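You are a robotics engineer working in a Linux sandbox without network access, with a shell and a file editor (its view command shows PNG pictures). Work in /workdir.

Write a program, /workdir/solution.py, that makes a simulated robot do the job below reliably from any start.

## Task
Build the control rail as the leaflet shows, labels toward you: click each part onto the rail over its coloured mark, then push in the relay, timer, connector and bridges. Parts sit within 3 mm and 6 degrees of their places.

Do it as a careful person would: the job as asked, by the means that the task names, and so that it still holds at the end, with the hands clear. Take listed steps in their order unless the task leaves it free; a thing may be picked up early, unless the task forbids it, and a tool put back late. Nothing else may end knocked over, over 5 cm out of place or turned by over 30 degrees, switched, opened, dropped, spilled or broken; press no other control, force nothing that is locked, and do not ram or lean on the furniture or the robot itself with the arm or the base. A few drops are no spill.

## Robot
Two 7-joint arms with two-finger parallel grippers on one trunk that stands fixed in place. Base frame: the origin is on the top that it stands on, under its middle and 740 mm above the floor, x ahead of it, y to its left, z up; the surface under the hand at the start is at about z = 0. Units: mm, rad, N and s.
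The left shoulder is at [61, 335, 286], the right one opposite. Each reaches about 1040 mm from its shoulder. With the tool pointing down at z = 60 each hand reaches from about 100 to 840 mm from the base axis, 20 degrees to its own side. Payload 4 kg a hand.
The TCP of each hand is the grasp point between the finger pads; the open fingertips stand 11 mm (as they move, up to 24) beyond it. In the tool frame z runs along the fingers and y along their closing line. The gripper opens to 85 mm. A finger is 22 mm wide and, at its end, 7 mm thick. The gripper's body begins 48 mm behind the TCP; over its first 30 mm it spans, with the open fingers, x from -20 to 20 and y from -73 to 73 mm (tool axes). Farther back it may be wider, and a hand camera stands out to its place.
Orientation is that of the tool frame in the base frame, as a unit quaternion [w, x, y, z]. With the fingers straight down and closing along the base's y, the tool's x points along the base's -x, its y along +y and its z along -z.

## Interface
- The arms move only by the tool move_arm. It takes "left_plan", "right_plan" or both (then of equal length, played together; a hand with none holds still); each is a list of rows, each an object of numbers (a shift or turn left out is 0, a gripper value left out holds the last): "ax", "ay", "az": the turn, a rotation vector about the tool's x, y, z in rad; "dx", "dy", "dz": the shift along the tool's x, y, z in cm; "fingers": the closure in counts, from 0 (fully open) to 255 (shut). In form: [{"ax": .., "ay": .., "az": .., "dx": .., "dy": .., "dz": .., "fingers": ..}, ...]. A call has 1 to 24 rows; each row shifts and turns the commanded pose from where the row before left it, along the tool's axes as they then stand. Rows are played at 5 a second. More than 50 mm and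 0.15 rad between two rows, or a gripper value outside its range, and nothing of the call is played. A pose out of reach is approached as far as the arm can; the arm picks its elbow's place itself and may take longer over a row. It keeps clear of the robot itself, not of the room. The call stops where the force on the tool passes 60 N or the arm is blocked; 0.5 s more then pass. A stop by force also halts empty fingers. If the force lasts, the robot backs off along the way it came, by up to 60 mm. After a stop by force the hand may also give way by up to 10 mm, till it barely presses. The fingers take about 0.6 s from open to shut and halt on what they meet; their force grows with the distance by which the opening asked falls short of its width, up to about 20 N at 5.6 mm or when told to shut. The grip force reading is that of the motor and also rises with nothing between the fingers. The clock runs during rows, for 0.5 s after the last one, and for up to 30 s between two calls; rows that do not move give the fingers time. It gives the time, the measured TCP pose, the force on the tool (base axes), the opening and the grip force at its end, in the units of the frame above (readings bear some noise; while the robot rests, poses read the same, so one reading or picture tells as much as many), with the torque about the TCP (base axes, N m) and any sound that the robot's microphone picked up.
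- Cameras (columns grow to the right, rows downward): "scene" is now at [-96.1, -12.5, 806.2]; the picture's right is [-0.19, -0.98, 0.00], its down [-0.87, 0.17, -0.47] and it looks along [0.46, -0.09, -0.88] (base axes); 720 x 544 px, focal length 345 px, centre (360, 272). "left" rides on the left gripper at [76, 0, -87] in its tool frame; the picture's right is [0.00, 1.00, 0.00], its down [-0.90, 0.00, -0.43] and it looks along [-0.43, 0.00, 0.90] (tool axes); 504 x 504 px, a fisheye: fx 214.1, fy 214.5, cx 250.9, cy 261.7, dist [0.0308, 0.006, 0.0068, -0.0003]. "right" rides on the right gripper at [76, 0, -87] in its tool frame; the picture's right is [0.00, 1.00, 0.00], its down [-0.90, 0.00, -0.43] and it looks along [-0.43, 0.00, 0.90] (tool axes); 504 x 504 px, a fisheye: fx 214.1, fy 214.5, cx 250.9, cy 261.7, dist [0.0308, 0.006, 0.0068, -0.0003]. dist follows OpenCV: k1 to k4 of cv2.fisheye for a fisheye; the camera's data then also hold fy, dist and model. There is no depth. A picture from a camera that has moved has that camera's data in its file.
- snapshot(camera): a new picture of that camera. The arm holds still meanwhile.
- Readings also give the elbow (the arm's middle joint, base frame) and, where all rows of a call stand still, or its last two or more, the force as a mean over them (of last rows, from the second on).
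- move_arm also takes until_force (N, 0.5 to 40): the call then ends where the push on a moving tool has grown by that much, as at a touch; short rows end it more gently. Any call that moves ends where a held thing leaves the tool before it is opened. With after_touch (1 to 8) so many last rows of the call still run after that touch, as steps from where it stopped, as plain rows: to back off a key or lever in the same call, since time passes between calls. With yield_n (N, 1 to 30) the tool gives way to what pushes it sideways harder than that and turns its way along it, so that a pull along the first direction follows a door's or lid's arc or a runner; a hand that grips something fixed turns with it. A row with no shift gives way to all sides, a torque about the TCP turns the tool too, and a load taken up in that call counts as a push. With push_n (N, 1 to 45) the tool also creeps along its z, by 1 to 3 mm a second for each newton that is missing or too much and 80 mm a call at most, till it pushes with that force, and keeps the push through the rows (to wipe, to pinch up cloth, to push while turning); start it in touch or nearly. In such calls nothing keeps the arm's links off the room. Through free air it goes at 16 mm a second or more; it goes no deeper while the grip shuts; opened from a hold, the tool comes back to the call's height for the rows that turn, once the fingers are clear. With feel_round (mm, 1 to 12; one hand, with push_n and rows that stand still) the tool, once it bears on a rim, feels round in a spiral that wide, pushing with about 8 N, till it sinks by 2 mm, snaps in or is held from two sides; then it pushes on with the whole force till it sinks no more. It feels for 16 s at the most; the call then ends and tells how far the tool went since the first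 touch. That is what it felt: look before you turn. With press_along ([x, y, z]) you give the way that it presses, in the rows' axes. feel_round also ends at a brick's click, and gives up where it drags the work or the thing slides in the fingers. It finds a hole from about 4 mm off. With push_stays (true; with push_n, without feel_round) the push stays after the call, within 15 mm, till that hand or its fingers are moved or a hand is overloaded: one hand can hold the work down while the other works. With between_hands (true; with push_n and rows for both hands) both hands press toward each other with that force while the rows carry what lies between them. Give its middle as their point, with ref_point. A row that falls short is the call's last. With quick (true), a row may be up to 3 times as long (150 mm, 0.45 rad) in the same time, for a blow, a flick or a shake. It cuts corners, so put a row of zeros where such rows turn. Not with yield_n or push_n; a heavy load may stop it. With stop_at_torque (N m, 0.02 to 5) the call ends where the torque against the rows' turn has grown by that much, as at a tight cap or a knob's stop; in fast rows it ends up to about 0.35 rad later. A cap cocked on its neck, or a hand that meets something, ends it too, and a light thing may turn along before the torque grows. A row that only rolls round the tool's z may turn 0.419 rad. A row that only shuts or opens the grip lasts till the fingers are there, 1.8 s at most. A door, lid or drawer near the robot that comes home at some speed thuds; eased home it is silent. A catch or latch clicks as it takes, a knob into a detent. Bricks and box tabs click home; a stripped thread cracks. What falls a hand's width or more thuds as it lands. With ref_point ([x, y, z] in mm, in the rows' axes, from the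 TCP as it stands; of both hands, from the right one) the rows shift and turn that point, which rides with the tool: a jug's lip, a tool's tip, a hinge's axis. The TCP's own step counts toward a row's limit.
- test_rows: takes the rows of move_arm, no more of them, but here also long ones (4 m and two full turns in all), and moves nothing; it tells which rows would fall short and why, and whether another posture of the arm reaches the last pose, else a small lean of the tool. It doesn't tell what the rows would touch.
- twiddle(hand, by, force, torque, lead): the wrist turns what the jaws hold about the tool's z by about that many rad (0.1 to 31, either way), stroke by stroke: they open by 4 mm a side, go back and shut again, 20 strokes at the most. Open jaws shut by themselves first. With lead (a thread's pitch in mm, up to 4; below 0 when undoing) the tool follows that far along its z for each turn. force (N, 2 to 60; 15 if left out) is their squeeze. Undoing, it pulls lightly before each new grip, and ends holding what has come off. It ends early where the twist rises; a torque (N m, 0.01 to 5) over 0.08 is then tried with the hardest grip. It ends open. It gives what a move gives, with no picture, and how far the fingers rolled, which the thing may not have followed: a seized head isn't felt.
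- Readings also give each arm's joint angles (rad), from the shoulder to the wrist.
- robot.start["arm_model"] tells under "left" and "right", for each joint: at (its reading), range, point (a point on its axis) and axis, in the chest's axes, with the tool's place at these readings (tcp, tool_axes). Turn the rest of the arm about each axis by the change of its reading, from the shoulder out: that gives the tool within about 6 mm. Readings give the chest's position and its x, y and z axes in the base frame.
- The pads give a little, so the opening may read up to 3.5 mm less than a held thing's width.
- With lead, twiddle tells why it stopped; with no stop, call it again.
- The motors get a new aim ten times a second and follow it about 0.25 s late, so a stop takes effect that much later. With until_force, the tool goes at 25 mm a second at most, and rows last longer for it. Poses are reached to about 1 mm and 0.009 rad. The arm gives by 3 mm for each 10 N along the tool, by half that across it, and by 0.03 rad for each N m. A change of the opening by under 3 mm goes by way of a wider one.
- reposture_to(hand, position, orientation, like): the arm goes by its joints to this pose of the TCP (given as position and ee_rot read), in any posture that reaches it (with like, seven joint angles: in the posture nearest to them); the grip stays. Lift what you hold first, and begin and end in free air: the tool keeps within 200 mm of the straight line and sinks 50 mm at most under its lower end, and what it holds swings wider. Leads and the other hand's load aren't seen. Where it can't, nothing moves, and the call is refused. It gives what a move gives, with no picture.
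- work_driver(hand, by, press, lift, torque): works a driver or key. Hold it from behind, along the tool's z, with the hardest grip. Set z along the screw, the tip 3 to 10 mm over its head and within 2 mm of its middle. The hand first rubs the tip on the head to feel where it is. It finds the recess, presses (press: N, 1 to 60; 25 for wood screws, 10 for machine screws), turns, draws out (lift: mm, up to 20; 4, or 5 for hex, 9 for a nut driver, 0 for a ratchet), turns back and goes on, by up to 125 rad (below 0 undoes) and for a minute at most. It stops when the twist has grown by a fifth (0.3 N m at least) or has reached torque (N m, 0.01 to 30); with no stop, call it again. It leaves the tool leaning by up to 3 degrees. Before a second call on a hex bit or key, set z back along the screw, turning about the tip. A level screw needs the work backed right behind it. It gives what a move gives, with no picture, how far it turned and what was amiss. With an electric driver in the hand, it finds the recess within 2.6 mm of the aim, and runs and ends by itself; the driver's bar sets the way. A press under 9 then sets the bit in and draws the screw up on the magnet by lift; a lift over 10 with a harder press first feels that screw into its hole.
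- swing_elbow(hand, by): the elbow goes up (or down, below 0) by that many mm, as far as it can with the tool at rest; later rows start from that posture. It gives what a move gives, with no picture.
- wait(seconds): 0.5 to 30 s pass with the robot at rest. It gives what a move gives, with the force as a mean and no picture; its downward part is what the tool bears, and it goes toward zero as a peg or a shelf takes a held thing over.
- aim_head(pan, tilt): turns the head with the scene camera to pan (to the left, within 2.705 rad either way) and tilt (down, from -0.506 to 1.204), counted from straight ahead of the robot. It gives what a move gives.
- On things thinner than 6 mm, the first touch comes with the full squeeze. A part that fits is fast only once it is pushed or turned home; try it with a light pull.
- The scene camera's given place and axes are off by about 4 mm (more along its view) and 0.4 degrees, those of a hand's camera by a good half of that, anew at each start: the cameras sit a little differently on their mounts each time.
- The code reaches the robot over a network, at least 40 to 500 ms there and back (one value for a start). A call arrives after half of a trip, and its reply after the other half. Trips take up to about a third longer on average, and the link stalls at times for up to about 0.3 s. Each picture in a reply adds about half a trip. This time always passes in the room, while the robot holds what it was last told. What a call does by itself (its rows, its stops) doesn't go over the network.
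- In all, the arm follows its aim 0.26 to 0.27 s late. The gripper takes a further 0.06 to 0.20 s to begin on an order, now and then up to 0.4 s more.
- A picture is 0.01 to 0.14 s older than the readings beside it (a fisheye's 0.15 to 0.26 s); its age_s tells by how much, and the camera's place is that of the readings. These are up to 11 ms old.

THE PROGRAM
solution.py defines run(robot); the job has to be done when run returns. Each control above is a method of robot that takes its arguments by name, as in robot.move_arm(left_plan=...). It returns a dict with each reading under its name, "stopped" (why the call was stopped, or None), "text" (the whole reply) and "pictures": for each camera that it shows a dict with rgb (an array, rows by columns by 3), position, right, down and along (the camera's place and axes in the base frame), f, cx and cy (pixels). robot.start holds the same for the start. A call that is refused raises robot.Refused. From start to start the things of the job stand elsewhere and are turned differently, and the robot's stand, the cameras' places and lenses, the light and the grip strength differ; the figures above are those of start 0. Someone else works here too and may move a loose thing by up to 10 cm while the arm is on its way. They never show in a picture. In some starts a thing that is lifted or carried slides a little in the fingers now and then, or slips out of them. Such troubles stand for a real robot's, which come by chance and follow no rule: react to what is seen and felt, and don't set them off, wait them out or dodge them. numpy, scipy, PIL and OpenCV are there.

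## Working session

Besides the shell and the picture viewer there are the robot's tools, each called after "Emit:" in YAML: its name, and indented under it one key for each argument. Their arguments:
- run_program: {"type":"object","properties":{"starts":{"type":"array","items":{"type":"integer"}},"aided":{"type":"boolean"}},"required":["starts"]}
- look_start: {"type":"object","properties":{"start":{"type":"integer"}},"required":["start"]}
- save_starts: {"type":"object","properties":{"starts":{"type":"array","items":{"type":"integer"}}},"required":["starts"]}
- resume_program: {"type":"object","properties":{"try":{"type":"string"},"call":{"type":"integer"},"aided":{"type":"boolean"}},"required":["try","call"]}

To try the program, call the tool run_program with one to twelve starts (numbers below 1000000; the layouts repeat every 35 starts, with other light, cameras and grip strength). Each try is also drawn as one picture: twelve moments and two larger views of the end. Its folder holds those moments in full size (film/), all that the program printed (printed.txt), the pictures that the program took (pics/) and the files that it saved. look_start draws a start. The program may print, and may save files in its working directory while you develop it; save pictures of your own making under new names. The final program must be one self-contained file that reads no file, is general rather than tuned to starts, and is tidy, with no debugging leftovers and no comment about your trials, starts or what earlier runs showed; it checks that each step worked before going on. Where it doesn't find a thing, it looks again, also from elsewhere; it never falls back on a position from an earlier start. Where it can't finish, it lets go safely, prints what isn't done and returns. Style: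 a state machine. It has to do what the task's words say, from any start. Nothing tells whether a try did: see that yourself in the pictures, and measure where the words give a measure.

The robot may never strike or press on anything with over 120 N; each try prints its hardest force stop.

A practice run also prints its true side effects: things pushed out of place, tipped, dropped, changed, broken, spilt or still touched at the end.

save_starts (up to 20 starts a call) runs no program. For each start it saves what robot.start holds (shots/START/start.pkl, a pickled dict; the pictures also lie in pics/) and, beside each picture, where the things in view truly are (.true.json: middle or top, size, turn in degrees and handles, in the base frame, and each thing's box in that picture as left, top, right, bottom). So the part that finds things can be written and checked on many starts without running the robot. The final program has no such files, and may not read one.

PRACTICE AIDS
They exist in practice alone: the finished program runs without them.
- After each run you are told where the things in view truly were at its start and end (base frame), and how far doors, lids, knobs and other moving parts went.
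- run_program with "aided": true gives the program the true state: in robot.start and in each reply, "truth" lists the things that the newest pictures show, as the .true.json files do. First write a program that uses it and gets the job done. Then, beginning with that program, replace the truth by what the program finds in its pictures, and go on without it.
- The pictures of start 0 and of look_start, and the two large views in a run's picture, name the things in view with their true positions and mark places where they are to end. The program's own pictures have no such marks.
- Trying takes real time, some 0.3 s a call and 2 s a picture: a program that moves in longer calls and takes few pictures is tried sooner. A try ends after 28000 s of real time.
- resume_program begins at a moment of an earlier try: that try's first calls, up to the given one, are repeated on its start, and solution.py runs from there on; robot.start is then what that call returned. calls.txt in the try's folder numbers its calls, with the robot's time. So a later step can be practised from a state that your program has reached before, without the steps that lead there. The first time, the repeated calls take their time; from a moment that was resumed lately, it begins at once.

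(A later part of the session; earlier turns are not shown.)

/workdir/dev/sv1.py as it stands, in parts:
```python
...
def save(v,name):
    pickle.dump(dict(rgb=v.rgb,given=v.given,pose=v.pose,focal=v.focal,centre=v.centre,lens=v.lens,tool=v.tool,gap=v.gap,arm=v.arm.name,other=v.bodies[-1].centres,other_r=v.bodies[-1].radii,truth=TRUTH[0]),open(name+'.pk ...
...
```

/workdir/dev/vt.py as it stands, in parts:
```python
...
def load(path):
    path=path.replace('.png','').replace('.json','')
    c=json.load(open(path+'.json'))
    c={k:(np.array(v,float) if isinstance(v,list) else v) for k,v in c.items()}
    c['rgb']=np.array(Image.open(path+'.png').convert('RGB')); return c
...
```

```bash
cd /workdir; grep -n " repo r\|^[a-z]" runs/012_start14/log.txt | head -42 | cut -c1-90; grep -c "finds no way" runs/012_start*/log.txt; for s in 4 9 15 18; do grep -B4 "finds no way" runs/012_start$s/log.txt | cut -c1-170 | head -12; echo; done
```

```text
1:find_room  cpu 0
2:calibrate power supply cpu 1
13:   11 28s repo r   [346.9   0.3 112.5] F [0.2 0.3 0.5] g 85.1 0.1 
16:   14 35s repo r   [284.1 -11.  112.2] F [-0.3 -0.4  0.1] g 85.1 0.1 
19:   17 41s repo r   [272.8  51.5 111.8] F [ 0.5 -0.3  0.3] g 85.1 0.1 
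22:survey power supply cpu 6
23:   20 50s repo r   [ 267.6 -428.6  195.3] F [ 0.6 -1.9  0.4] g 85.1 0.0 
26:   23 57s repo r   [ 230.4 -440.5  194.7] F [0.4 0.2 0.8] g 85.1 0.1 
29:   26 61s repo r   [ 298.  -324.   194.8] F [0.2 0.  1.3] g 85.1 0.1 
32:   29 64s repo r   [ 459.  -391.   194.6] F [0.7 0.  0.1] g 85.1 0.0 
35:   32 66s repo r   [ 458.7 -255.4  194.6] F [-0.5  0.4 -0.8] g 85.1 0.0 
38:   35 70s repo r   [ 241.5 -136.9  195.1] F [ 0.2  0.8 -0.6] g 85.1 0.2 
41:   38 75s repo r   [ -45.4 -172.8  282.1] F [ 0.6  0.6 -0.2] g 85.1 0.2 
42:   39 77s repo r   [ -63.8 -144.9  195.1] F [ 0.1 -0.6  0.5] g 85.1 0.1 
76:plan power supply cpu 18
77:approach power supply cpu 19
78:   73 138s repo r   [-206.2  -86.3  290.2] F [-0.2  0.1 -0.4] g 85.1 0.1 
83:grasp power supply cpu 19
93:set_down power supply cpu 19
100:plan power supply cpu 19
101:approach power supply cpu 20
106:grasp power supply cpu 20
120:carry power supply cpu 20
129:insert power supply cpu 20
143:release power supply cpu 20
148:verify breaker cpu 20
151:plan breaker cpu 20
152:approach breaker cpu 20
155:recover breaker cpu 21
156:plan breaker cpu 21
157:approach breaker cpu 21
159:recover breaker cpu 22
160:plan breaker cpu 22
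161:approach breaker cpu 22
163:recover breaker cpu 23
164:plan breaker cpu 23
165:approach breaker cpu 23
167:recover breaker cpu 24
168:plan breaker cpu 24
169:approach breaker cpu 25
171:recover breaker cpu 26
172:plan breaker cpu 26
runs/012_start1/log.txt:0
runs/012_start11/log.txt:0
runs/012_start12/log.txt:0
runs/012_start14/log.txt:15
runs/012_start15/log.txt:1
runs/012_start16/log.txt:0
runs/012_start17/log.txt:0
runs/012_start18/log.txt:2
runs/012_start4/log.txt:2
runs/012_start6/log.txt:0
runs/012_start7/log.txt:0
runs/012_start9/log.txt:1
   269 428s repo r   [204.2 116.1 224.3] F [0.2 0.4 0. ] g 84.9 0.0 
   REFUSED reposture_to right [ 45. 248. 112.] it found no way there; nothing moved [ 1.79  0.69  0.32  1.62 -0.38  0.63 -2.8 ] from [1.257, 0.45, 0.003, 1.548, -0.003, 1
   270 429s repo r   [204.2 116.1 224.2] F [ 1.1 -0.6  0.5] g 84.9 0.0 
   REFUSED reposture_to right [ 45. 248. 112.] it found no way there; nothing moved [ 1.79  0.69  0.32  1.62 -0.38  0.63 -2.8 ] from [1.257, 0.45, 0.003, 1.548, -0.003, 1
SETBACK the right arm finds no way to [ 45. 248. 112.]
--
   295 486s repo r   [176.8 205.7 367.8] F [ 0.1 -0.7 -0.3] g 85.3 0.1 
   REFUSED reposture_to right [183. 259. 110.] it found no way there; nothing moved [ 1.36  0.86 -0.    1.17  0.    1.11  1.78] from [1.054, 0.682, -0.159, 0.792, -0.347,
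   296 487s repo r   [165.7 166.1 441. ] F [ 0.1 -0.5  0. ] g 84.9 0.1 
   REFUSED reposture_to right [183. 259. 110.] it found no way there; nothing moved [ 1.36  0.86 -0.    1.17  0.    1.11  1.78] from [1.042, 0.562, -0.187, 0.754, -0.328,
SETBACK the right arm finds no way to [183. 259. 110.]

   view 89 right
   FIT end stop tool 0.2 seen 0.1 true [0.3 0.2 0.5]
plan relay cpu 41
approach relay cpu 43
SETBACK the left arm finds no way to [ 175. -328.  110.]

   REFUSED reposture_to right [235. 372. 112.] it found no way there; nothing moved [ 1.39  0.99  0.08  0.93 -0.01  0.97 -0.25] from [1.117, 0.487, 0.326, 1.033, -0.473, 
   835 1175s repo r   [362.6 219.7 505.1] F [-0.4  0.4 -0.9] g 85.3 0.1 
   REFUSED reposture_to right [235. 372. 112.] it found no way there; nothing moved [ 1.39  0.99  0.08  0.93 -0.01  0.97 -0.25] from [1.103, 0.356, 0.304, 1.0, -0.459, 1.
   REFUSED reposture_to right [224. 337. 338.] it found no way there; nothing moved [ 1.39  0.69  0.08  0.83 -0.01  1.27 -0.25] from [1.103, 0.356, 0.304, 1.0, -0.459, 1.
SETBACK the right arm finds no way to [235. 372. 112.]

   118 223s repo l   [ 282.8 -221.1  456. ] F [0.5 0.2 0.1] g 85.0 0.0 
   REFUSED reposture_to left [ 199. -312.  110.] it found no way there; nothing moved [ 1.36  1.01  0.    0.86 -0.    1.28 -0.1 ] from [0.946, 0.489, -0.353, 0.829, 0.056
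   119 224s repo l   [ 263.3 -178.5  523.1] F [ 0.  -0.3 -0.7] g 85.0 0.0 
   REFUSED reposture_to left [ 199. -312.  110.] it found no way there; nothing moved [ 1.36  1.01  0.    0.86 -0.    1.28 -0.1 ] from [0.944, 0.377, -0.356, 0.784, 0.061
SETBACK the left arm finds no way to [ 199. -312.  110.]
--
   123 236s repo l   [297.9 -73.7 224.1] F [-0.9 -0.4 -0.9] g 85.0 0.0 
   REFUSED reposture_to left [ 199. -312.  110.] it found no way there; nothing moved [ 1.12  1.08 -0.71  0.86  0.63  1.37  2.75] from [1.007, 0.45, -0.044, 1.552, 0.021,
   124 237s repo l   [310.6 -66.7 224.1] F [-0.3  0.   0.3] g 85.0 0.1 
   REFUSED reposture_to left [ 199. -312.  110.] it found no way there; nothing moved [ 1.12  1.08 -0.71  0.86  0.63  1.37  2.75] from [0.984, 0.45, -0.031, 1.55, 0.016, 
SETBACK the left arm finds no way to [ 199. -312.  110.]
```

```bash
cd /workdir; grep -n "SETBACK\|PRESS\|PICK\|FIT\|heard: [tp]\|left the tool" runs/012_start18/log.txt | cut -c1-190 | sed 's/  */ /g' | head -70
```

```text
88: PICK [436. 20. 28.] up 0 right carry tip [ 0. -0. 32.] w 56 71 lean 0 cost 2.0 seen 0.68 404
120: PRESS power supply right True snap 1 [ 1.5 -0.5 5.4]
128: FIT power supply tool 1.2 seen 0.0 true [ 0.1 -0.3 0.3]
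143:SETBACK the left arm finds no way to [ 199. -312. 110.]
157:SETBACK the left arm finds no way to [ 199. -312. 110.]
167: PICK [ 196. -306. 31.] up 0 left carry tip [ 5. -0. 43.] w 36 51 lean 0 cost 5.0 seen 0.58 127
179: 139 266s repo l [317.4 165.4 166.9] F [-0.3 -0.3 -0.1] g 0.2 29.7 stopped (left hand): the held thing left the tool; the commanded pose is now the measured one
180:SETBACK the left arm was stopped: stopped (left hand): the held thing left the tool; the commanded pose is now the measured one
204: PICK [438. 111. 9.] up 90 left set_down tip [ 0.1 0. 29.6] w 56 71 lean 45 cost 5.7 seen 0.68 171
233: PICK [ 158. -204. 31.] up 0 left carry tip [ 5. 0. 43.] w 36 51 lean 0 cost 2.6 seen 0.63 148
267: PRESS breaker left True snap 1 [ 0.4 0.3 -0.1]
275: FIT breaker tool 0.5 seen -0.2 true [1.1 0.7 0.1]
283: PICK [ 518. -274. 14.] up 0 right carry tip [-3. 0. 4.] w 56 71 lean 0 cost 1.9 seen 0.64 306
319: PRESS black socket right False snap 0 [ 0.8 -0.3 4.3]
335: PRESS black socket right True snap 1 [-0.4 -0.3 2.9]
343: FIT black socket tool 0.7 seen 0.0 true [-0.1 -0.6 0.4]
352: PICK [ 88. -129. 14.] up 0 left carry tip [-3. 0. 4.] w 56 71 lean 0 cost 2.2 seen 0.64 448
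387: PRESS teal socket left True snap 1 [0.4 0.7 0.2]
395: FIT teal socket tool 0.5 seen -0.1 true [0.2 0.6 0.4]
402: PICK [544. 365. 23.] up 0 left carry tip [-5. 0. 33.] w 36 51 lean 0 cost 2.1 seen 0.55 89
435: PRESS grey terminal left True snap 1 [-0.2 0.3 -0. ]
443: FIT grey terminal tool -0.2 seen -0.4 true [1. 0.6 0.4]
450: PICK [510. 415. 23.] up 0 left carry tip [-8. 0. 33.] w 36 51 lean 0 cost 2.3 seen 0.48 48
482: PRESS grey terminal left True snap 1 [0.4 0.2 0. ]
490: FIT grey terminal tool -0.3 seen -0.3 true [0.7 0.7 0.4]
497: PICK [482. 513. 23.] up 0 left carry tip [-8. 0. 33.] w 36 51 lean 0 cost 2.3 seen 0.48 77
515: 393 649s move l 1x[-0.5 1.9 20.7] {'until_force': 6} [310.6 86.5 89. ] F [-0.6 0.4 -0.8] g 0.3 27.8 stopped in row 1 (left hand): the held thing left the tool; the commanded pose i
516:SETBACK the left hand did not get to [309. 86. 88.]: stopped in row 1 (left hand): the held thing left the tool; the commanded pose is now the measured one
518: 394 650s move l 1x[0.0 0.0 0.0] f255 [310.5 86.6 88.9] F [0.6 0.1 0.8] g 0.3 27.6 stopped in row 1 (left hand): the held thing left the tool; the commanded pose is now the measured
541:SETBACK the grey terminal is not where it was
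563:SETBACK the grey terminal is not where it was
584: PICK [313. 587. 23.] up 0 left carry tip [-8. 0. 33.] w 36 51 lean 0 cost 2.4 seen 0.59 74
600:SETBACK the left hand did not get to [309. 87. 110.]: stopped in row 1 (left hand): the force on the tool changed by as much as was asked; the commanded pose now lies on the row's line,
608:SETBACK something is in the way of the grey terminal
617:SETBACK something is in the way of the grey terminal
625:SETBACK something is in the way of the grey terminal
635:SETBACK something is in the way of the grey terminal
644:SETBACK something is in the way of the grey terminal
652:SETBACK something is in the way of the grey terminal
660:SETBACK something is in the way of the grey terminal
669:SETBACK something is in the way of the grey terminal
678:SETBACK something is in the way of the grey terminal
686:SETBACK something is in the way of the grey terminal
694:SETBACK something is in the way of the grey terminal
```

```bash
cd /workdir; sed -n '505,636p' runs/012_start18/log.txt | grep -v " move l 1x\[0.0 0.0 0.0\]" | cut -c1-150 | sed 's/  */ /g' | head -120; python - <<'E'
import pickle,glob
for f in sorted(glob.glob('/workdir/runs/012_start18/v*.pkl'))[-16:]:
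    c=pickle.load(open(f,'rb')); print(f[-8:],c['state'],c['call'],[(t['name'][:5],t['centre'],t['tilt']) for t in c['truth'] if 'rail terminal' in t['name'] and (t['tilt']>4 or abs(t['centre'][2]-23)>1)])
E
```

```text
 HELD grey terminal grasp v 63 across -0.5 rot 0.2 slip 0.6/-1.0 sup 0.46 true [-0.8 0.3 -0.1] tilt 0
 386 636s move l 4x[0.1 0.0 -22.0] [490.4 513.1 77.4] F [ 0.9 0.1 -0.3] g 35.7 36.8 
 387 638s move l 5x[0.2 0.0 -77.8] [490.1 513.7 153.1] F [-0.2 -0.2 -0.3] g 35.7 36.6 
carry grey terminal cpu 35
 388 642s repo l [308.9 90. 155. ] F [ 1. 0.7 -0.8] g 35.7 37.2 
 view 64 left
 HELD grey terminal carry v 64 across -0.3 rot -0.5 slip 0.5/0.4 sup 0.59 true [-1.2 -0.2 -0.1] tilt 0
 391 645s move l 1x[-1.6 0.0 22.4] {'until_force': 6} [309.8 89. 132.6] F [ 0. -0.1 -0.8] g 35.7 36.6 
 392 646s move l 1x[-1.7 -0.5 22.5] {'until_force': 6} [307.4 86.5 108.4] F [-0.8 1. -0.7] g 35.7 37.1 
 393 649s move l 1x[-0.5 1.9 20.7] {'until_force': 6} [310.6 86.5 89. ] F [-0.6 0.4 -0.8] g 0.3 27.8 stopped in row 1 (left hand): the held thing
SETBACK the left hand did not get to [309. 86. 88.]: stopped in row 1 (left hand): the held thing left the tool; the commanded pose is now the measu
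recover grey terminal cpu 35
 396 652s move l 4x[0.2 -0.0 -22.0] [310.9 85.7 110.5] F [ 0.7 0.1 -0.9] g 12.1 0.1 
 397 653s move l 2x[0.1 -0.0 -13.2] [310.7 85.9 123.4] F [-0.3 -0.1 0.7] g 12.1 0.1 
search grey terminal cpu 35
 399 662s repo l [288.2 68.7 169.8] F [-0.5 -0.3 0.8] g 84.9 0.1 
 view 65 left
 402 665s repo l [280.3 141. 170.3] F [ 0.4 -0.5 0. ] g 84.9 0.0 
 view 66 left
 405 668s repo l [217.5 75.5 170.2] F [-0.3 0.5 -1. ] g 84.9 0.0 
 view 67 left
 408 672s repo l [265.2 271.7 169.7] F [ 0. 0.7 -0.5] g 84.9 0.0 
 view 68 left
plan grey terminal cpu 50
approach grey terminal cpu 54
 411 696s repo l [308.4 107.2 109.5] F [-0.2 -0.2 0.7] g 84.9 0.0 
 view 69 left
SETBACK the grey terminal is not where it was
recover grey terminal cpu 54
search grey terminal cpu 54
 414 701s repo l [263.3 298.2 170.2] F [ 0.8 0.5 -0.1] g 84.9 0.0 
 view 70 left
 417 704s repo l [277. 171. 169.9] F [-0.4 -0.6 -0.4] g 84.9 0.1 
 view 71 left
 420 706s repo l [284.4 100.3 170. ] F [-0.2 0.2 -0.7] g 84.9 0.0 
 view 72 left
 423 709s repo l [214.2 108.3 170. ] F [-0.2 -0.3 0.5] g 84.9 0.0 
 view 73 left
plan grey terminal cpu 65
approach grey terminal cpu 65
 426 725s repo l [420.5 330.1 290.7] F [0.3 0. 0.1] g 84.9 0.0 
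 427 728s repo r [300.5 -35.5 241.6] F [-0.3 0.3 -0.5] g 84.8 0.1 
 428 731s repo r [-46.9 170.6 109.6] F [ 0. 0.3 -0.2] g 84.8 0.0 
 429 732s move r 1x[0.0 0.0 0.0] [-46.8 170.8 109.9] F [0. 0.2 0.1] g 84.8 0.0 
 view 74 right
SETBACK the grey terminal is not where it was
recover grey terminal cpu 66
search grey terminal cpu 66
 431 735s repo r [236.7 6.8 242.9] F [ 0. -0.3 -0.1] g 84.8 0.1 
 432 738s repo r [ 261. -244.7 302.2] F [-0.3 0.2 -0.2] g 84.8 0.0 
 433 744s repo l [123.9 67.1 169.8] F [-0.1 -0.5 0.4] g 84.9 0.0 
 view 75 left
 436 747s repo l [ 35.8 116.4 169.8] F [-0.4 0.4 0. ] g 84.9 0.0 
 view 76 left
 439 760s repo l [ 56.6 124.1 169.5] F [0.3 0.5 0.7] g 84.9 0.1 
 view 77 left
plan grey terminal cpu 71
approach grey terminal cpu 72
 442 772s repo l [321.6 218.7 149.3] F [-0.5 -0.5 -0.7] g 84.9 0.1 
 443 776s repo l [306.5 582.3 110. ] F [0.8 0.1 0.3] g 84.9 0.2 
 view 78 left
grasp grey terminal cpu 73
 PICK [313. 587. 23.] up 0 left carry tip [-8. 0. 33.] w 36 51 lean 0 cost 2.4 seen 0.59 74
 446 780s move l 2x[-0.2 -0.3 36.6] f102 {'until_force': 8} [306.5 583.1 73.8] F [-0.6 -0.7 -0.5] g 51.5 0.1 
 447 781s move l 5x[-0.5 0.7 14.6] {'until_force': 6} [306.3 582. 58.3] F [-0.1 -0.4 0. ] g 51.5 0.1 
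 448 782s move l 1x[0.3 -0.0 2.1] [306.5 582.4 56.3] F [0.7 0.2 0.6] g 51.5 0.0 
 view 79 left
 HELD grey terminal grasp v 79 across -0.3 rot -0.1 slip 0.3/-1.0 sup 0.61 true [-0.7 -0.1 -0.1] tilt 0
 451 785s move l 4x[0.0 0.0 -22.0] [306.6 581.9 78.3] F [ 0.8 -0.3 0.4] g 36.0 36.3 
 452 787s move l 5x[0.0 0.0 -77.2] [307. 582.2 154.7] F [0.4 0.5 0.6] g 36.0 36.5 
carry grey terminal cpu 73
 453 795s repo l [309.1 90. 154.9] F [-0.4 0.1 0. ] g 36.0 37.0 
 view 80 left
 HELD grey terminal carry v 80 across 0.4 rot -0.4 slip 0.5/0.8 sup 0.59 true [ 0.3 -0.1 -0.7] tilt 1
 456 798s move l 1x[-1.3 0.1 22.2] {'until_force': 6} [308.5 89. 134.8] F [0.3 1.3 0.1] g 36.0 36.8 
 457 800s move l 1x[-1.8 0.7 24.4] {'until_force': 6} [309.8 86.6 112.6] F [-0.8 0.2 0.4] g 36.0 36.2 stopped in row 1 (left hand): the force on 
SETBACK the left hand did not get to [309. 87. 110.]: stopped in row 1 (left hand): the force on the tool changed by as much as was asked; the comman
recover grey terminal cpu 73
 459 802s move l 4x[0.0 -0.0 -22.0] [310.1 85.4 133.6] F [-0.3 -0.2 -0.2] g 36.0 37.1 
 460 804s move l 3x[0.0 -0.0 -22.0] [309. 84.9 154.6] F [ 0.5 0.8 -0.8] g 36.0 36.7 
set_down grey terminal cpu 73
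 461 806s repo l [ 152. -134.7 155.4] F [-1.8 -1.1 -0.8] g 36.0 36.7 
 462 810s move l 3x[0.5 0.2 85.9] {'until_force': 5} [ 152.8 -133.7 99. ] F [-0.1 0.4 1.1] g 36.0 36.8 stopped in row 3 (left hand): the force o
SETBACK something is in the way of the grey terminal
recover grey terminal cpu 73
 464 812s move l 4x[0.0 0.0 -22.0] [ 153.9 -134.6 121.6] F [ 0.1 -0.4 -0.4] g 36.0 36.6 
 465 813s move l 3x[-0.1 0.0 -34.0] [ 154.2 -134.8 154.6] F [-0.7 -0.6 -1. ] g 36.0 36.8 
set_down grey terminal cpu 73
 466 815s repo r [ 278.4 -329.8 301.7] F [ 0.5 -0.7 0.3] g 84.8 0.1 
 467 820s repo l [518.1 358.7 155.6] F [-0.2 -0.1 -0.3] g 36.0 36.7 
 468 823s move l 3x[-0.7 -0.0 86.1] {'until_force': 5} [517.3 357.3 98.8] F [ 1.1 -0.5 -0.3] g 36.0 37.0 stopped in row 3 (left hand): the force on
SETBACK something is in the way of the grey terminal
recover grey terminal cpu 73
 470 826s move l 4x[-0.1 0.0 -22.0] [517.3 357.3 121.3] F [-0.2 -0.3 -0.7] g 36.0 37.0 
 471 827s move l 3x[-0.1 0.0 -34.3] [517.3 356.6 155.6] F [-1.3 -0.6 -0.9] g 36.0 36.7 
set_down grey terminal cpu 73
 472 828s repo l [518.1 403.8 155.9] F [-0.7 1. -0.5] g 36.0 36.5 
 473 832s move l 3x[-0.6 -0.3 86.4] {'until_force': 5} [516.6 403.9 98.8] F [-0.7 0. 0. ] g 36.0 36.1 stopped in row 3 (left hand): the force on
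SETBACK something is in the way of the grey terminal
recover grey terminal cpu 73
 475 834s move l 4x[0.0 0.0 -22.0] [516.7 403.6 122.2] F [-0.6 -0.3 0. ] g 36.0 37.0 
 476 836s move l 3x[-0.0 -0.0 -33.4] [517.9 403.3 155.6] F [-0.1 0. 0.4] g 36.0 37.2 
set_down grey terminal cpu 73
 477 837s repo r [ 420.7 -330. 290.3] F [ 0.2 0. -0.4] g 84.8 0.1 
 478 840s repo l [438.6 53.2 225.1] F [ 0.2 -0.3 -0.6] g 36.0 36.4 
 479 843s repo l [ 152. -183.8 155. ] F [ 0.1 0.2 -1.1] g 36.0 37.4 
 480 846s move l 3x[0.0 -0.7 85.5] {'until_force': 5} [ 153.3 -182.7 98.8] F [-0.4 0.2 0.3] g 36.0 37.7 stopped in row 3 (left hand): the force 
SETBACK something is in the way of the grey terminal
recover grey terminal cpu 74
v065.pkl search 401 [('grey ', [310.0, 122.0, 37.0], 0), ('grey ', [310.0, 110.0, 37.0], 0), ('grey ', [310.0, 93.0, 37.0], 0), ('green', [477.0, 156.0, 6.0], 90)]
v066.pkl search 404 [('grey ', [310.0, 122.0, 37.0], 0), ('grey ', [310.0, 110.0, 37.0], 0), ('grey ', [310.0, 93.0, 37.0], 0), ('green', [477.0, 156.0, 6.0], 90)]
v067.pkl search 407 [('grey ', [310.0, 122.0, 37.0], 0), ('grey ', [310.0, 110.0, 37.0], 0), ('grey ', [310.0, 93.0, 37.0], 0), ('green', [477.0, 156.0, 6.0], 90)]
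v068.pkl search 410 [('grey ', [310.0, 122.0, 37.0], 0), ('grey ', [310.0, 110.0, 37.0], 0), ('grey ', [310.0, 93.0, 37.0], 0), ('green', [477.0, 156.0, 6.0], 90)]
v069.pkl approach 413 [('grey ', [310.0, 122.0, 37.0], 0), ('grey ', [310.0, 110.0, 37.0], 0), ('grey ', [310.0, 93.0, 37.0], 0), ('green', [477.0, 156.0, 6.0], 90)]
v070.pkl search 416 [('grey ', [310.0, 122.0, 37.0], 0), ('grey ', [310.0, 110.0, 37.0], 0), ('grey ', [310.0, 93.0, 37.0], 0), ('green', [477.0, 156.0, 6.0], 90)]
v071.pkl search 419 [('grey ', [310.0, 122.0, 37.0], 0), ('grey ', [310.0, 110.0, 37.0], 0), ('grey ', [310.0, 93.0, 37.0], 0), ('green', [477.0, 156.0, 6.0], 90)]
v072.pkl search 422 [('grey ', [310.0, 122.0, 37.0], 0), ('grey ', [310.0, 110.0, 37.0], 0), ('grey ', [310.0, 93.0, 37.0], 0), ('green', [477.0, 156.0, 6.0], 90)]
v073.pkl search 425 [('grey ', [310.0, 122.0, 37.0], 0), ('grey ', [310.0, 110.0, 37.0], 0), ('grey ', [310.0, 93.0, 37.0], 0), ('green', [477.0, 156.0, 6.0], 90)]
v074.pkl approach 430 [('grey ', [310.0, 122.0, 37.0], 0), ('grey ', [310.0, 110.0, 37.0], 0), ('grey ', [310.0, 93.0, 37.0], 0), ('green', [477.0, 156.0, 6.0], 90)]
v075.pkl search 435 [('grey ', [310.0, 122.0, 37.0], 0), ('grey ', [310.0, 110.0, 37.0], 0), ('grey ', [310.0, 93.0, 37.0], 0), ('green', [477.0, 156.0, 6.0], 90)]
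v076.pkl search 438 [('grey ', [310.0, 122.0, 37.0], 0), ('grey ', [310.0, 110.0, 37.0], 0), ('grey ', [310.0, 93.0, 37.0], 0), ('green', [477.0, 156.0, 6.0], 90)]
v077.pkl search 441 [('grey ', [310.0, 122.0, 37.0], 0), ('grey ', [310.0, 110.0, 37.0], 0), ('grey ', [310.0, 93.0, 37.0], 0), ('green', [477.0, 156.0, 6.0], 90)]
v078.pkl approach 445 [('grey ', [310.0, 122.0, 37.0], 0), ('grey ', [310.0, 110.0, 37.0], 0), ('grey ', [310.0, 93.0, 37.0], 0), ('green', [477.0, 156.0, 6.0], 90)]
v079.pkl grasp 450 [('grey ', [310.0, 122.0, 37.0], 0), ('grey ', [310.0, 110.0, 37.0], 0), ('grey ', [310.0, 93.0, 37.0], 0), ('green', [477.0, 156.0, 6.0], 90)]
v080.pkl carry 455 [('grey ', [309.0, 98.0, 122.0], 1), ('grey ', [310.0, 122.0, 37.0], 0), ('grey ', [310.0, 110.0, 37.0], 0), ('grey ', [310.0, 93.0, 37.0], 0), ('green', [477.0, 156.0, 6.0], 90)]
```

```bash
cd /workdir; ls runs/012_start18 | grep -v "^[sv]0" ; ls runs/012_start18/film; sed -n '636,720p' runs/012_start18/log.txt | grep -v " move l 1x\[0.0 0.0 0.0\]" | cut -c1-150 | sed 's/  */ /g' | tail -22; dev/L 012_start18 457 458 400
```

```text
calls.txt
film
film.png
log.txt
pics
printed.txt
solution.py
00_0s.png
01_28s.png
02_76s.png
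03_110s.png
04_170s.png
05_217s.png
06_308s.png
07_384s.png
08_531s.png
09_663s.png
10_863s.png
11_926s.png
 508 904s move l 3x[-0.5 0.3 85.8] {'until_force': 5} [602.8 390.6 98. ] F [-0.6 -0.8 -1.1] g 36.0 36.5 stopped in row 3 (left hand): the force on 
SETBACK something is in the way of the grey terminal
recover grey terminal cpu 74
 510 906s move l 4x[0.1 0.0 -22.0] [603.2 389.7 120.2] F [ 0.6 0. -0.8] g 36.0 36.6 
 511 908s move l 3x[-0.2 -0.0 -35.4] [603.4 389.4 155.5] F [ 0.9 -0.4 0. ] g 36.0 37.2 
set_down grey terminal cpu 74
 512 909s repo l [557.1 465.5 155.3] F [-0.5 -0.2 -0.7] g 36.0 36.5 
 513 912s move l 3x[0.5 0.2 85.8] {'until_force': 5} [557.1 465.9 97.7] F [ 0.8 -0.3 0. ] g 36.0 36.6 stopped in row 3 (left hand): the force on t
SETBACK something is in the way of the grey terminal
recover grey terminal cpu 75
 515 915s move l 4x[0.1 0.0 -22.0] [558.2 466.2 120.8] F [ 0.1 0.4 -0.2] g 36.0 36.4 
 516 916s move l 3x[0.1 -0.0 -34.8] [558.4 464.8 154.8] F [-0.2 -0.2 0.2] g 36.0 36.3 
set_down grey terminal cpu 75
 517 918s repo l [512.2 495.9 155.4] F [-0.8 0.3 -0.2] g 36.0 37.1 
 518 921s move l 3x[-0.2 0.3 85.9] {'until_force': 5} [512.2 495.9 97.5] F [1.4 0.5 0.1] g 36.0 37.2 stopped in row 3 (left hand): the force on the
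SETBACK something is in the way of the grey terminal
recover grey terminal cpu 75
let_go grey terminal cpu 75
 519 922s move l 17x[-0.1 -0.2 50.9] {'until_force': 3} [511.9 495.8 97.4] F [ 0.4 -0.2 1. ] g 36.0 36.8 stopped in row 2 (left hand): the force o
 521 925s move l 4x[0.1 0.0 -22.0] [512.9 496.1 118.2] F [-0.3 -0.4 0.4] g 48.7 0.0 
 522 926s move l 2x[-0.1 -0.0 -50.0] [512.4 496.1 169.4] F [0.3 0.2 0. ] g 48.7 0.1 
report grey terminal cpu 75
 457 800s l 1x[-1.8 0.7 24.4] {'uf': 6} [309.8 86.6 112.6] F [-0.8 0.2 0.4] g 36.0 36.2 stopped in row 1 (left hand): the force on the tool changed by as much as was asked; the commanded pose now lies on the row's line, as far along as the tool got
SETBACK the left hand did not get to [309. 87. 110.]: stopped in row 1 (left hand): the force on the tool changed by as much as was asked; the commanded pose now lies on the row's line, as far along as the tool got
recover grey terminal cpu 73
 458 801s l 1x[0.0 0.0 0.0] f255 [309.9 86.5 112.6] F [0. 0. 2.5] g 36.0 36.9 
```

```bash
cd /workdir; python - <<'E'
from PIL import Image
a=[Image.open('/workdir/runs/012_start18/film/%s.png'%n) for n in ('10_863s','11_926s')]; print(a[0].size)
w,h=a[0].size; im=Image.new('RGB',(2*w,h)); [im.paste(x,(i*w,0)) for i,x in enumerate(a)]; im.thumbnail((1400,700)); im.save('/workdir/v/a.png')
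E
```

```text
(640, 400)
```

View /workdir/v/a.png

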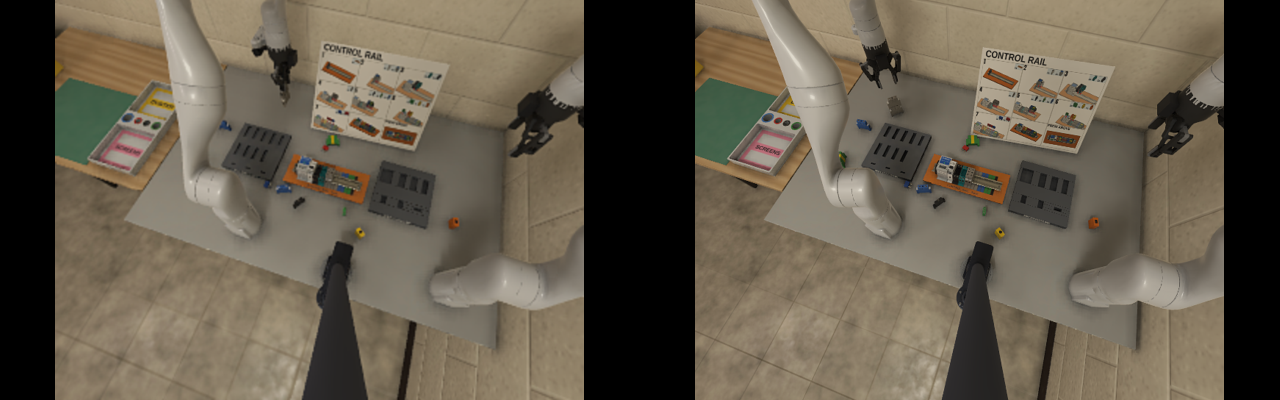

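```bash
cd /workdir; cat src/e_search.py; sed -n 60,131p src/d_view.py; sed -n 1,30p src/a_geometry.py
```

```text
# ------------------------------------------------------------------------- searching in pictures

HUES = np.radians([-5, -47, -84, -140, 177, 125])    # of COLOURS[2:], in the plane of log R/G and log B/G
CHANCE = .3                                          # the support that an edge finds by chance
DIM, UNSEEN = len(COLOURS), len(COLOURS) + 1
AGREEMENT = np.array([    # rows: the expected colour; columns: the seen one, then dim and unseen
    [.05, -.4, -1, -1, -1, -1, -1, -1, 0, 0],
    [-.6, .7, -1, -1, -1, -1, -1, -1, .1, 0],
    [-.7, -.3, 1, -.6, -1, -1, -1, -1, -.6, 0],
    [-.7, -.3, -.3, 1, -.3, -1, -1, -1, -.6, 0],
    [-.7, -.3, -1, -.3, 1, -.3, -1, -1, -.6, 0],
    [-.7, -.3, -1, -1, -.2, 1, -.5, -1, -.6, 0],
    [-.7, -.3, -1, -1, -1, -.5, 1, -.6, -.6, 0],
    [-.7, -.3, -1, -1, -1, -1, -.6, 1, -.6, 0]], np.float32)


def colour_names(rgb, white):
    """Each pixel's number in COLOURS, or DIM; white is the logarithm of the table's colour."""
    r, g, b = (np.log(rgb[..., k].astype(np.float32) + 6) - float(white[k]) for k in range(3))
    names = np.select([r + g + b < -3, r + g + b < -1.8], [COLOURS.index('dark'), DIM], COLOURS.index('plain'))
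    vivid = np.hypot(r - g, b - g) > .2
    names[vivid] = 2 + np.cos(np.arctan2(b - g, r - g)[vivid][:, None] - HUES).argmax(1)
    return names


def ridges(rgb):
    """The strength (0 to 1) of the thin edges in a picture, and the direction of their normals."""
    image = cv2.GaussianBlur(rgb.astype(np.float32), (0, 0), .7)
    gx, gy = cv2.Sobel(image, -1, 1, 0, scale=3 / 16), cv2.Sobel(image, -1, 0, 1, scale=3 / 16)
    xx, xy, yy = (np.einsum('ijk,ijk->ij', a, b) for a, b in ((gx, gx), (gx, gy), (gy, gy)))
    direction = .5 * np.arctan2(2 * xy, xx - yy)
    slope = np.sqrt(.5 * (xx + yy + np.hypot(2 * xy, xx - yy)))
    rows, columns = np.indices(slope.shape, np.float32)
    c, s = np.cos(direction), np.sin(direction)
    beside = np.maximum(*(cv2.remap(slope, columns + k * c, rows + k * s, cv2.INTER_LINEAR) for k in (-1, 1)))
    strength = np.maximum(slope / (length(image) + 50) - .012, 0) * (slope >= beside)
    return strength / (strength + .035), direction


class Patch:
    """A view's surroundings of a place, at about a pixel a mm, as maps of edges and of colours."""

    def __init__(self, view, centre, radius):
        self.view, self.centre = view, centre
        self.zoom = min(1., length(centre - view.eye) / view.focal[0])
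        self.size = int(2.4 * radius * self.zoom * view.focal[0] / length(centre - view.eye)) + 20
        self.corner = (view.project(centre) * self.zoom - self.size / 2).round()
        crop = np.c_[self.zoom * np.eye(2), -self.corner]
        image = view.rgb if self.zoom > .8 else cv2.GaussianBlur(view.rgb, (0, 0), .3 / self.zoom)
        rgb, free = (cv2.warpAffine(a, crop, (self.size, self.size)) for a in (image, view.free))
        strength, direction = ridges(rgb)
        self.edges = np.zeros((8, self.size, self.size), np.float32)
        for k in range(8):
            own = strength * np.clip(2 * np.cos(2 * direction - k * np.pi / 4) - .85, 0, 1)
            near = cv2.dilate(own, cv2.getStructuringElement(cv2.MORPH_CROSS, (3, 3)))
            self.edges[k] = np.maximum(np.maximum(own, .85 * near), .45 * cv2.dilate(near, np.ones((3, 3)))) - CHANCE
        self.edges *= free
        self.names = np.where(free, colour_names(rgb, view.white), UNSEEN)
        self.colours = AGREEMENT.take(self.names, axis=1)

    def discount(self, tray):
        """Takes away the evidence that an empty tray gives."""
        _, pixels, normals = self.view.edges_of(tray.shape, tray.pose)
        reach = normals[:, ::-1] * (1, -1) * 3.5
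        strokes = ((pixels * self.zoom - self.corner)[:, None] + np.stack([-reach, reach], 1)).round().astype(np.int32)
        for k, layer in enumerate(self.edges):
            known = np.zeros(layer.shape, np.uint8)
            cv2.polylines(known, strokes[abs(normals @ (math.cos(k * np.pi / 8), math.sin(k * np.pi / 8))) > .85], False, 1, 2)
            layer[(known > 0) & (layer > 0)] *= .15
        known = np.zeros(self.names.shape, np.uint8)
        for x, y, w, d in POCKETS[TRAYS.index(tray.shape)]:
            rim = placed(tray.pose, [a for a, _ in outline(w + 2, d + 2, TRAY_TOP)] + np.array((x, y, 0)))
            cv2.fillConvexPoly(known, (self.view.project(rim) * self.zoom - self.corner).round().astype(np.int32), 1)
        self.colours[:2, (known > 0) & np.isin(self.names, (1, DIM))] *= .1

    def _gather(self, maps, layer, places, level, weights, owner, count, moves):
        """For each owner and move, the weighted sum of the maps' values at the moved places."""
        low = places[:, 2] < level - 1
        if low.any():
            maps, layer = np.concatenate([maps, np.maximum(maps - .25, 0)]), layer + len(maps) * low
        border = abs(moves).max()
        pixels = self.view.project(places) * self.zoom - self.corner
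        columns, rows = np.clip(pixels.round(), border, self.size - 1 - border).astype(int).T
        starts, offsets = ((layer * self.size + rows) * self.size + columns)[:, None], moves @ (1, self.size)
        ends, weights = np.searchsorted(owner, np.arange(count + 1)), weights.astype(np.float32)
        return np.array([weights[a:b] @ maps.take(starts[a:b] + offsets) for a, b in zip(ends, ends[1:])])

    def scores(self, shape, paint, poses, shifts, level):
        """The evidence for a shape at each pose, moved by each shift. What lies below level may be hidden."""
        view, R, origins = self.view, poses[:, :3, :3], poses[:, :3, 3]
        moves = ((view.project(self.centre + shifts) - view.project(self.centre)) * self.zoom).round().astype(int)
        eyes = np.einsum('ni,nij->nj', view.eye - origins, R)[:, None]
        stride = 2 if len(poses) > 1 else 1

        def in_sight(points):
            owner, index = np.nonzero(~shape.hides(eyes, points[::stride], -.12))
            return owner, index * stride, np.einsum('nij,nj->ni', R[owner], points[index * stride]) + origins[owner]

        owner, index, places = in_sight(shape.points)
        along = view.project(places + np.einsum('nij,nj->ni', R[owner], shape.tangents[index])) - view.project(places)
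        layer = (np.arctan2(along[:, 0], -along[:, 1]) * 8 / np.pi).round().astype(int) % 8
        weights = length(along) * length(places - view.eye) / view.focal[0] * shape.step
        total = self._gather(self.edges, layer, places, level, weights, owner, len(poses), moves)
        if paint is not None:
            owner, index, places = in_sight(shape.skin)
            facing = np.einsum('ni,ni->n', unit(eyes[owner, 0] - shape.skin[index]), shape.normals[index])
            weights = np.maximum(facing, 0) * shape.step ** 2 * .6
            total += self._gather(self.colours, paint[index], places, level, weights, owner, len(poses), moves)
        return total * stride


def sweep_shape(shape, paint, turns, middles, shifts, patches, level=-9., count=1):
    """The best poses of a shape among all turns about given middles and all shifts, with their evidence."""
    poses = np.tile(np.eye(4), (len(turns), 1, 1))
    poses[:, :3, :3], poses[:, :3, 3] = turns, middles - turns @ shape.middle
    scores = sum(patch.scores(shape, paint, poses, shifts, level) for patch in patches) / len(patches)
    found = []
    for _ in range(count):
        i, j = np.unravel_index(scores.argmax(), scores.shape)
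        found.append((pose(shifts[j]) @ poses[i], float(scores[i, j])))
        scores[np.einsum('nij,ij->n', turns, turns[i]) > 2.8] = -1e9
    return found


def lattice(span, step, height=0.):
    """Shifts within a level disc, on as many levels as the height allows."""
    def ticks(limit):
        return step * np.arange(-int(limit / step), int(limit / step) + 1)

    shifts = np.concatenate([grid(ticks(span), ticks(span), z).reshape(-1, 3) for z in ticks(height)])
    return shifts[length(shifts[:, :2]) <= span + 1]


def colour_match(kind, T, views, blockers=()):
    """How well the pictures' colours agree with a part's, from -1 to 1."""
    shape, total, area = kind.shape, 0., 1e-6
    for view in views:
        eye = local(T, view.eye)
        facing = (unit(eye - shape.skin) * shape.normals).sum(1)
        index = np.flatnonzero((facing > .1) & ~shape.hides(eye, shape.skin, -.12))
        index = index[view.shows(placed(T, shape.skin[index]), blockers)]
        seen = colour_names(sample(view.rgb, view.project(placed(T, shape.skin[index]))), view.white)
        total += facing[index] @ AGREEMENT[kind.paint[index], seen]
        area += facing[index].sum()
    return total / area
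            if seen.any():
                seen[seen] = ~body.hides(self.eye, points[seen])
        return seen

    def edges_of(self, shape, T, blockers=()):
        """The shape's edge samples that can be seen: their numbers, pixels and normals in the picture."""
        index = np.flatnonzero(~shape.hides(local(T, self.eye), shape.points, -.12))
        index = index[self.shows(placed(T, shape.points[index]), blockers)]
        points = placed(T, shape.points[index])
        pixels = self.project(points)
        along = self.project(points + shape.tangents[index] @ T[:3, :3].T) - pixels
        keep = length(along) * length(points - self.eye) > .25 * self.focal[0]
        return index[keep], pixels[keep], unit(along[keep])[:, ::-1] * (1, -1)

    def gradients(self, points, pixels, normals):
        """How far each point's image moves along its normal when the point moves 1 mm in x, y and z."""
        return ((self.project(points[:, None] + .1 * np.eye(3)) - pixels[:, None]) * normals[:, None]).sum(2) * 10

    def steps(self, pixels, normals, reach):
        """Colour steps along each normal: their offsets in pixels and their strengths, 0 to 1."""
        offsets = np.arange(-reach - 1.5, reach + 1.6, .5)
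        line = pixels[:, None] + normals[:, None] * offsets[:, None]
        aside = (normals[:, ::-1] * (1, -1))[:, None]
        image = self.rgb.astype(np.float32)
        profile = sum(sample(image, line + s * aside) for s in (-1, 0, 1)) / 3
        slope = length(profile[:, 3:] - profile[:, :-3])
        level = length(profile[:, 4:-1] + profile[:, 1:-4]) / 2 + 50
        offsets = (offsets[3:] + offsets[:-3]) / 2
        before, here, after = slope[:, :-2], slope[:, 1:-1], slope[:, 2:]
        peak = (here > before) & (here >= after)
        shift = np.where(peak, .25 * (before - after) / np.minimum(before - 2 * here + after, -1e-6), 0)
        strength = np.maximum(here / level - .012, 0)
        return offsets[1:-1] + shift, peak * strength / (strength + .035)


ON_PLANE = np.eye(6)[[0, 1, 5]]
ANY_WAY = np.eye(6)


def solve(J, offsets, strengths, span, stiffness):
    """The step that moves the edge samples (by J, in pixels) onto colour steps, and their support."""
    step = np.zeros(J.shape[1])
    for spread in np.geomspace(span / 2, max(.55, span / 5), 7):
        weights = strengths ** 2 * np.exp(-.5 * ((offsets - (J @ step)[:, None]) / spread) ** 2)
        total = weights.sum(1)
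        weighted = J.T * (total / (total + .12))
        step = np.linalg.solve(weighted @ J + stiffness * np.eye(len(step)),
                               weighted @ ((weights * offsets).sum(1) / (total + 1e-9)))
    near = np.exp(-.5 * ((offsets - (J @ step)[:, None]) / .7) ** 2)
    return step, float((strengths * near).max(1).sum() / (len(J) + 10))


def fit(shape, T, views, blockers=(), freedom=ON_PLANE, reach=(5, 2.5), stiffness=.02):
    """Moves a shape until its edges lie on the pictures' edges. Gives the pose and its support, 0 to 1.

    The rows of freedom are the allowed shifts and turns about the shape's middle, in base axes."""
    support = 0.
    for span in reach:
        middle = placed(T, shape.middle)
        slopes, offsets, strengths = [], [], []
        for view in views:
            index, pixels, normals = view.edges_of(shape, T, blockers)
            points = placed(T, shape.points[index])
            shift = view.gradients(points, pixels, normals)
            slopes.append(np.c_[shift, np.radians(np.cross(points - middle, shift))] @ freedom.T)
            for store, found in zip((offsets, strengths), view.steps(pixels, normals, span)):
                store.append(found)
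        if sum(map(len, slopes)) < 12:
            return T, 0.
        step, support = solve(*map(np.concatenate, (slopes, offsets, strengths)), span, stiffness)
        T = pose(middle) @ nudge(step @ freedom) @ pose(-middle) @ T
    return T, support
"""Builds the control rail: finds the parts, clicks them onto the rail and plugs in the rest.

Lengths are in mm and angles in degrees, but for the joints (rad). A pose is a 4 x 4 matrix.
A part's own frame has its origin under its middle, x along the rail, y to its back and z up.
"""
import contextlib
import itertools
import math
from collections import Counter, namedtuple

import cv2
import numpy as np
from scipy.spatial.transform import Rotation

cv2.setNumThreads(1)
inv = np.linalg.inv
UP = np.array([0., 0., 1.])


# ------------------------------------------------------------------------------------ geometry

def rot(axis, degrees):
    """Rotation matrices about the axis 'x', 'y' or 'z', for one angle or an array of them."""
    angle = np.radians(degrees)
    k = 'xyz'.index(axis)
    i, j = (k + 1) % 3, (k + 2) % 3
    R = np.zeros(np.shape(angle) + (3, 3))
    R[..., k, k] = 1
    R[..., i, i] = R[..., j, j] = np.cos(angle)
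    R[..., j, i] = np.sin(angle)
```

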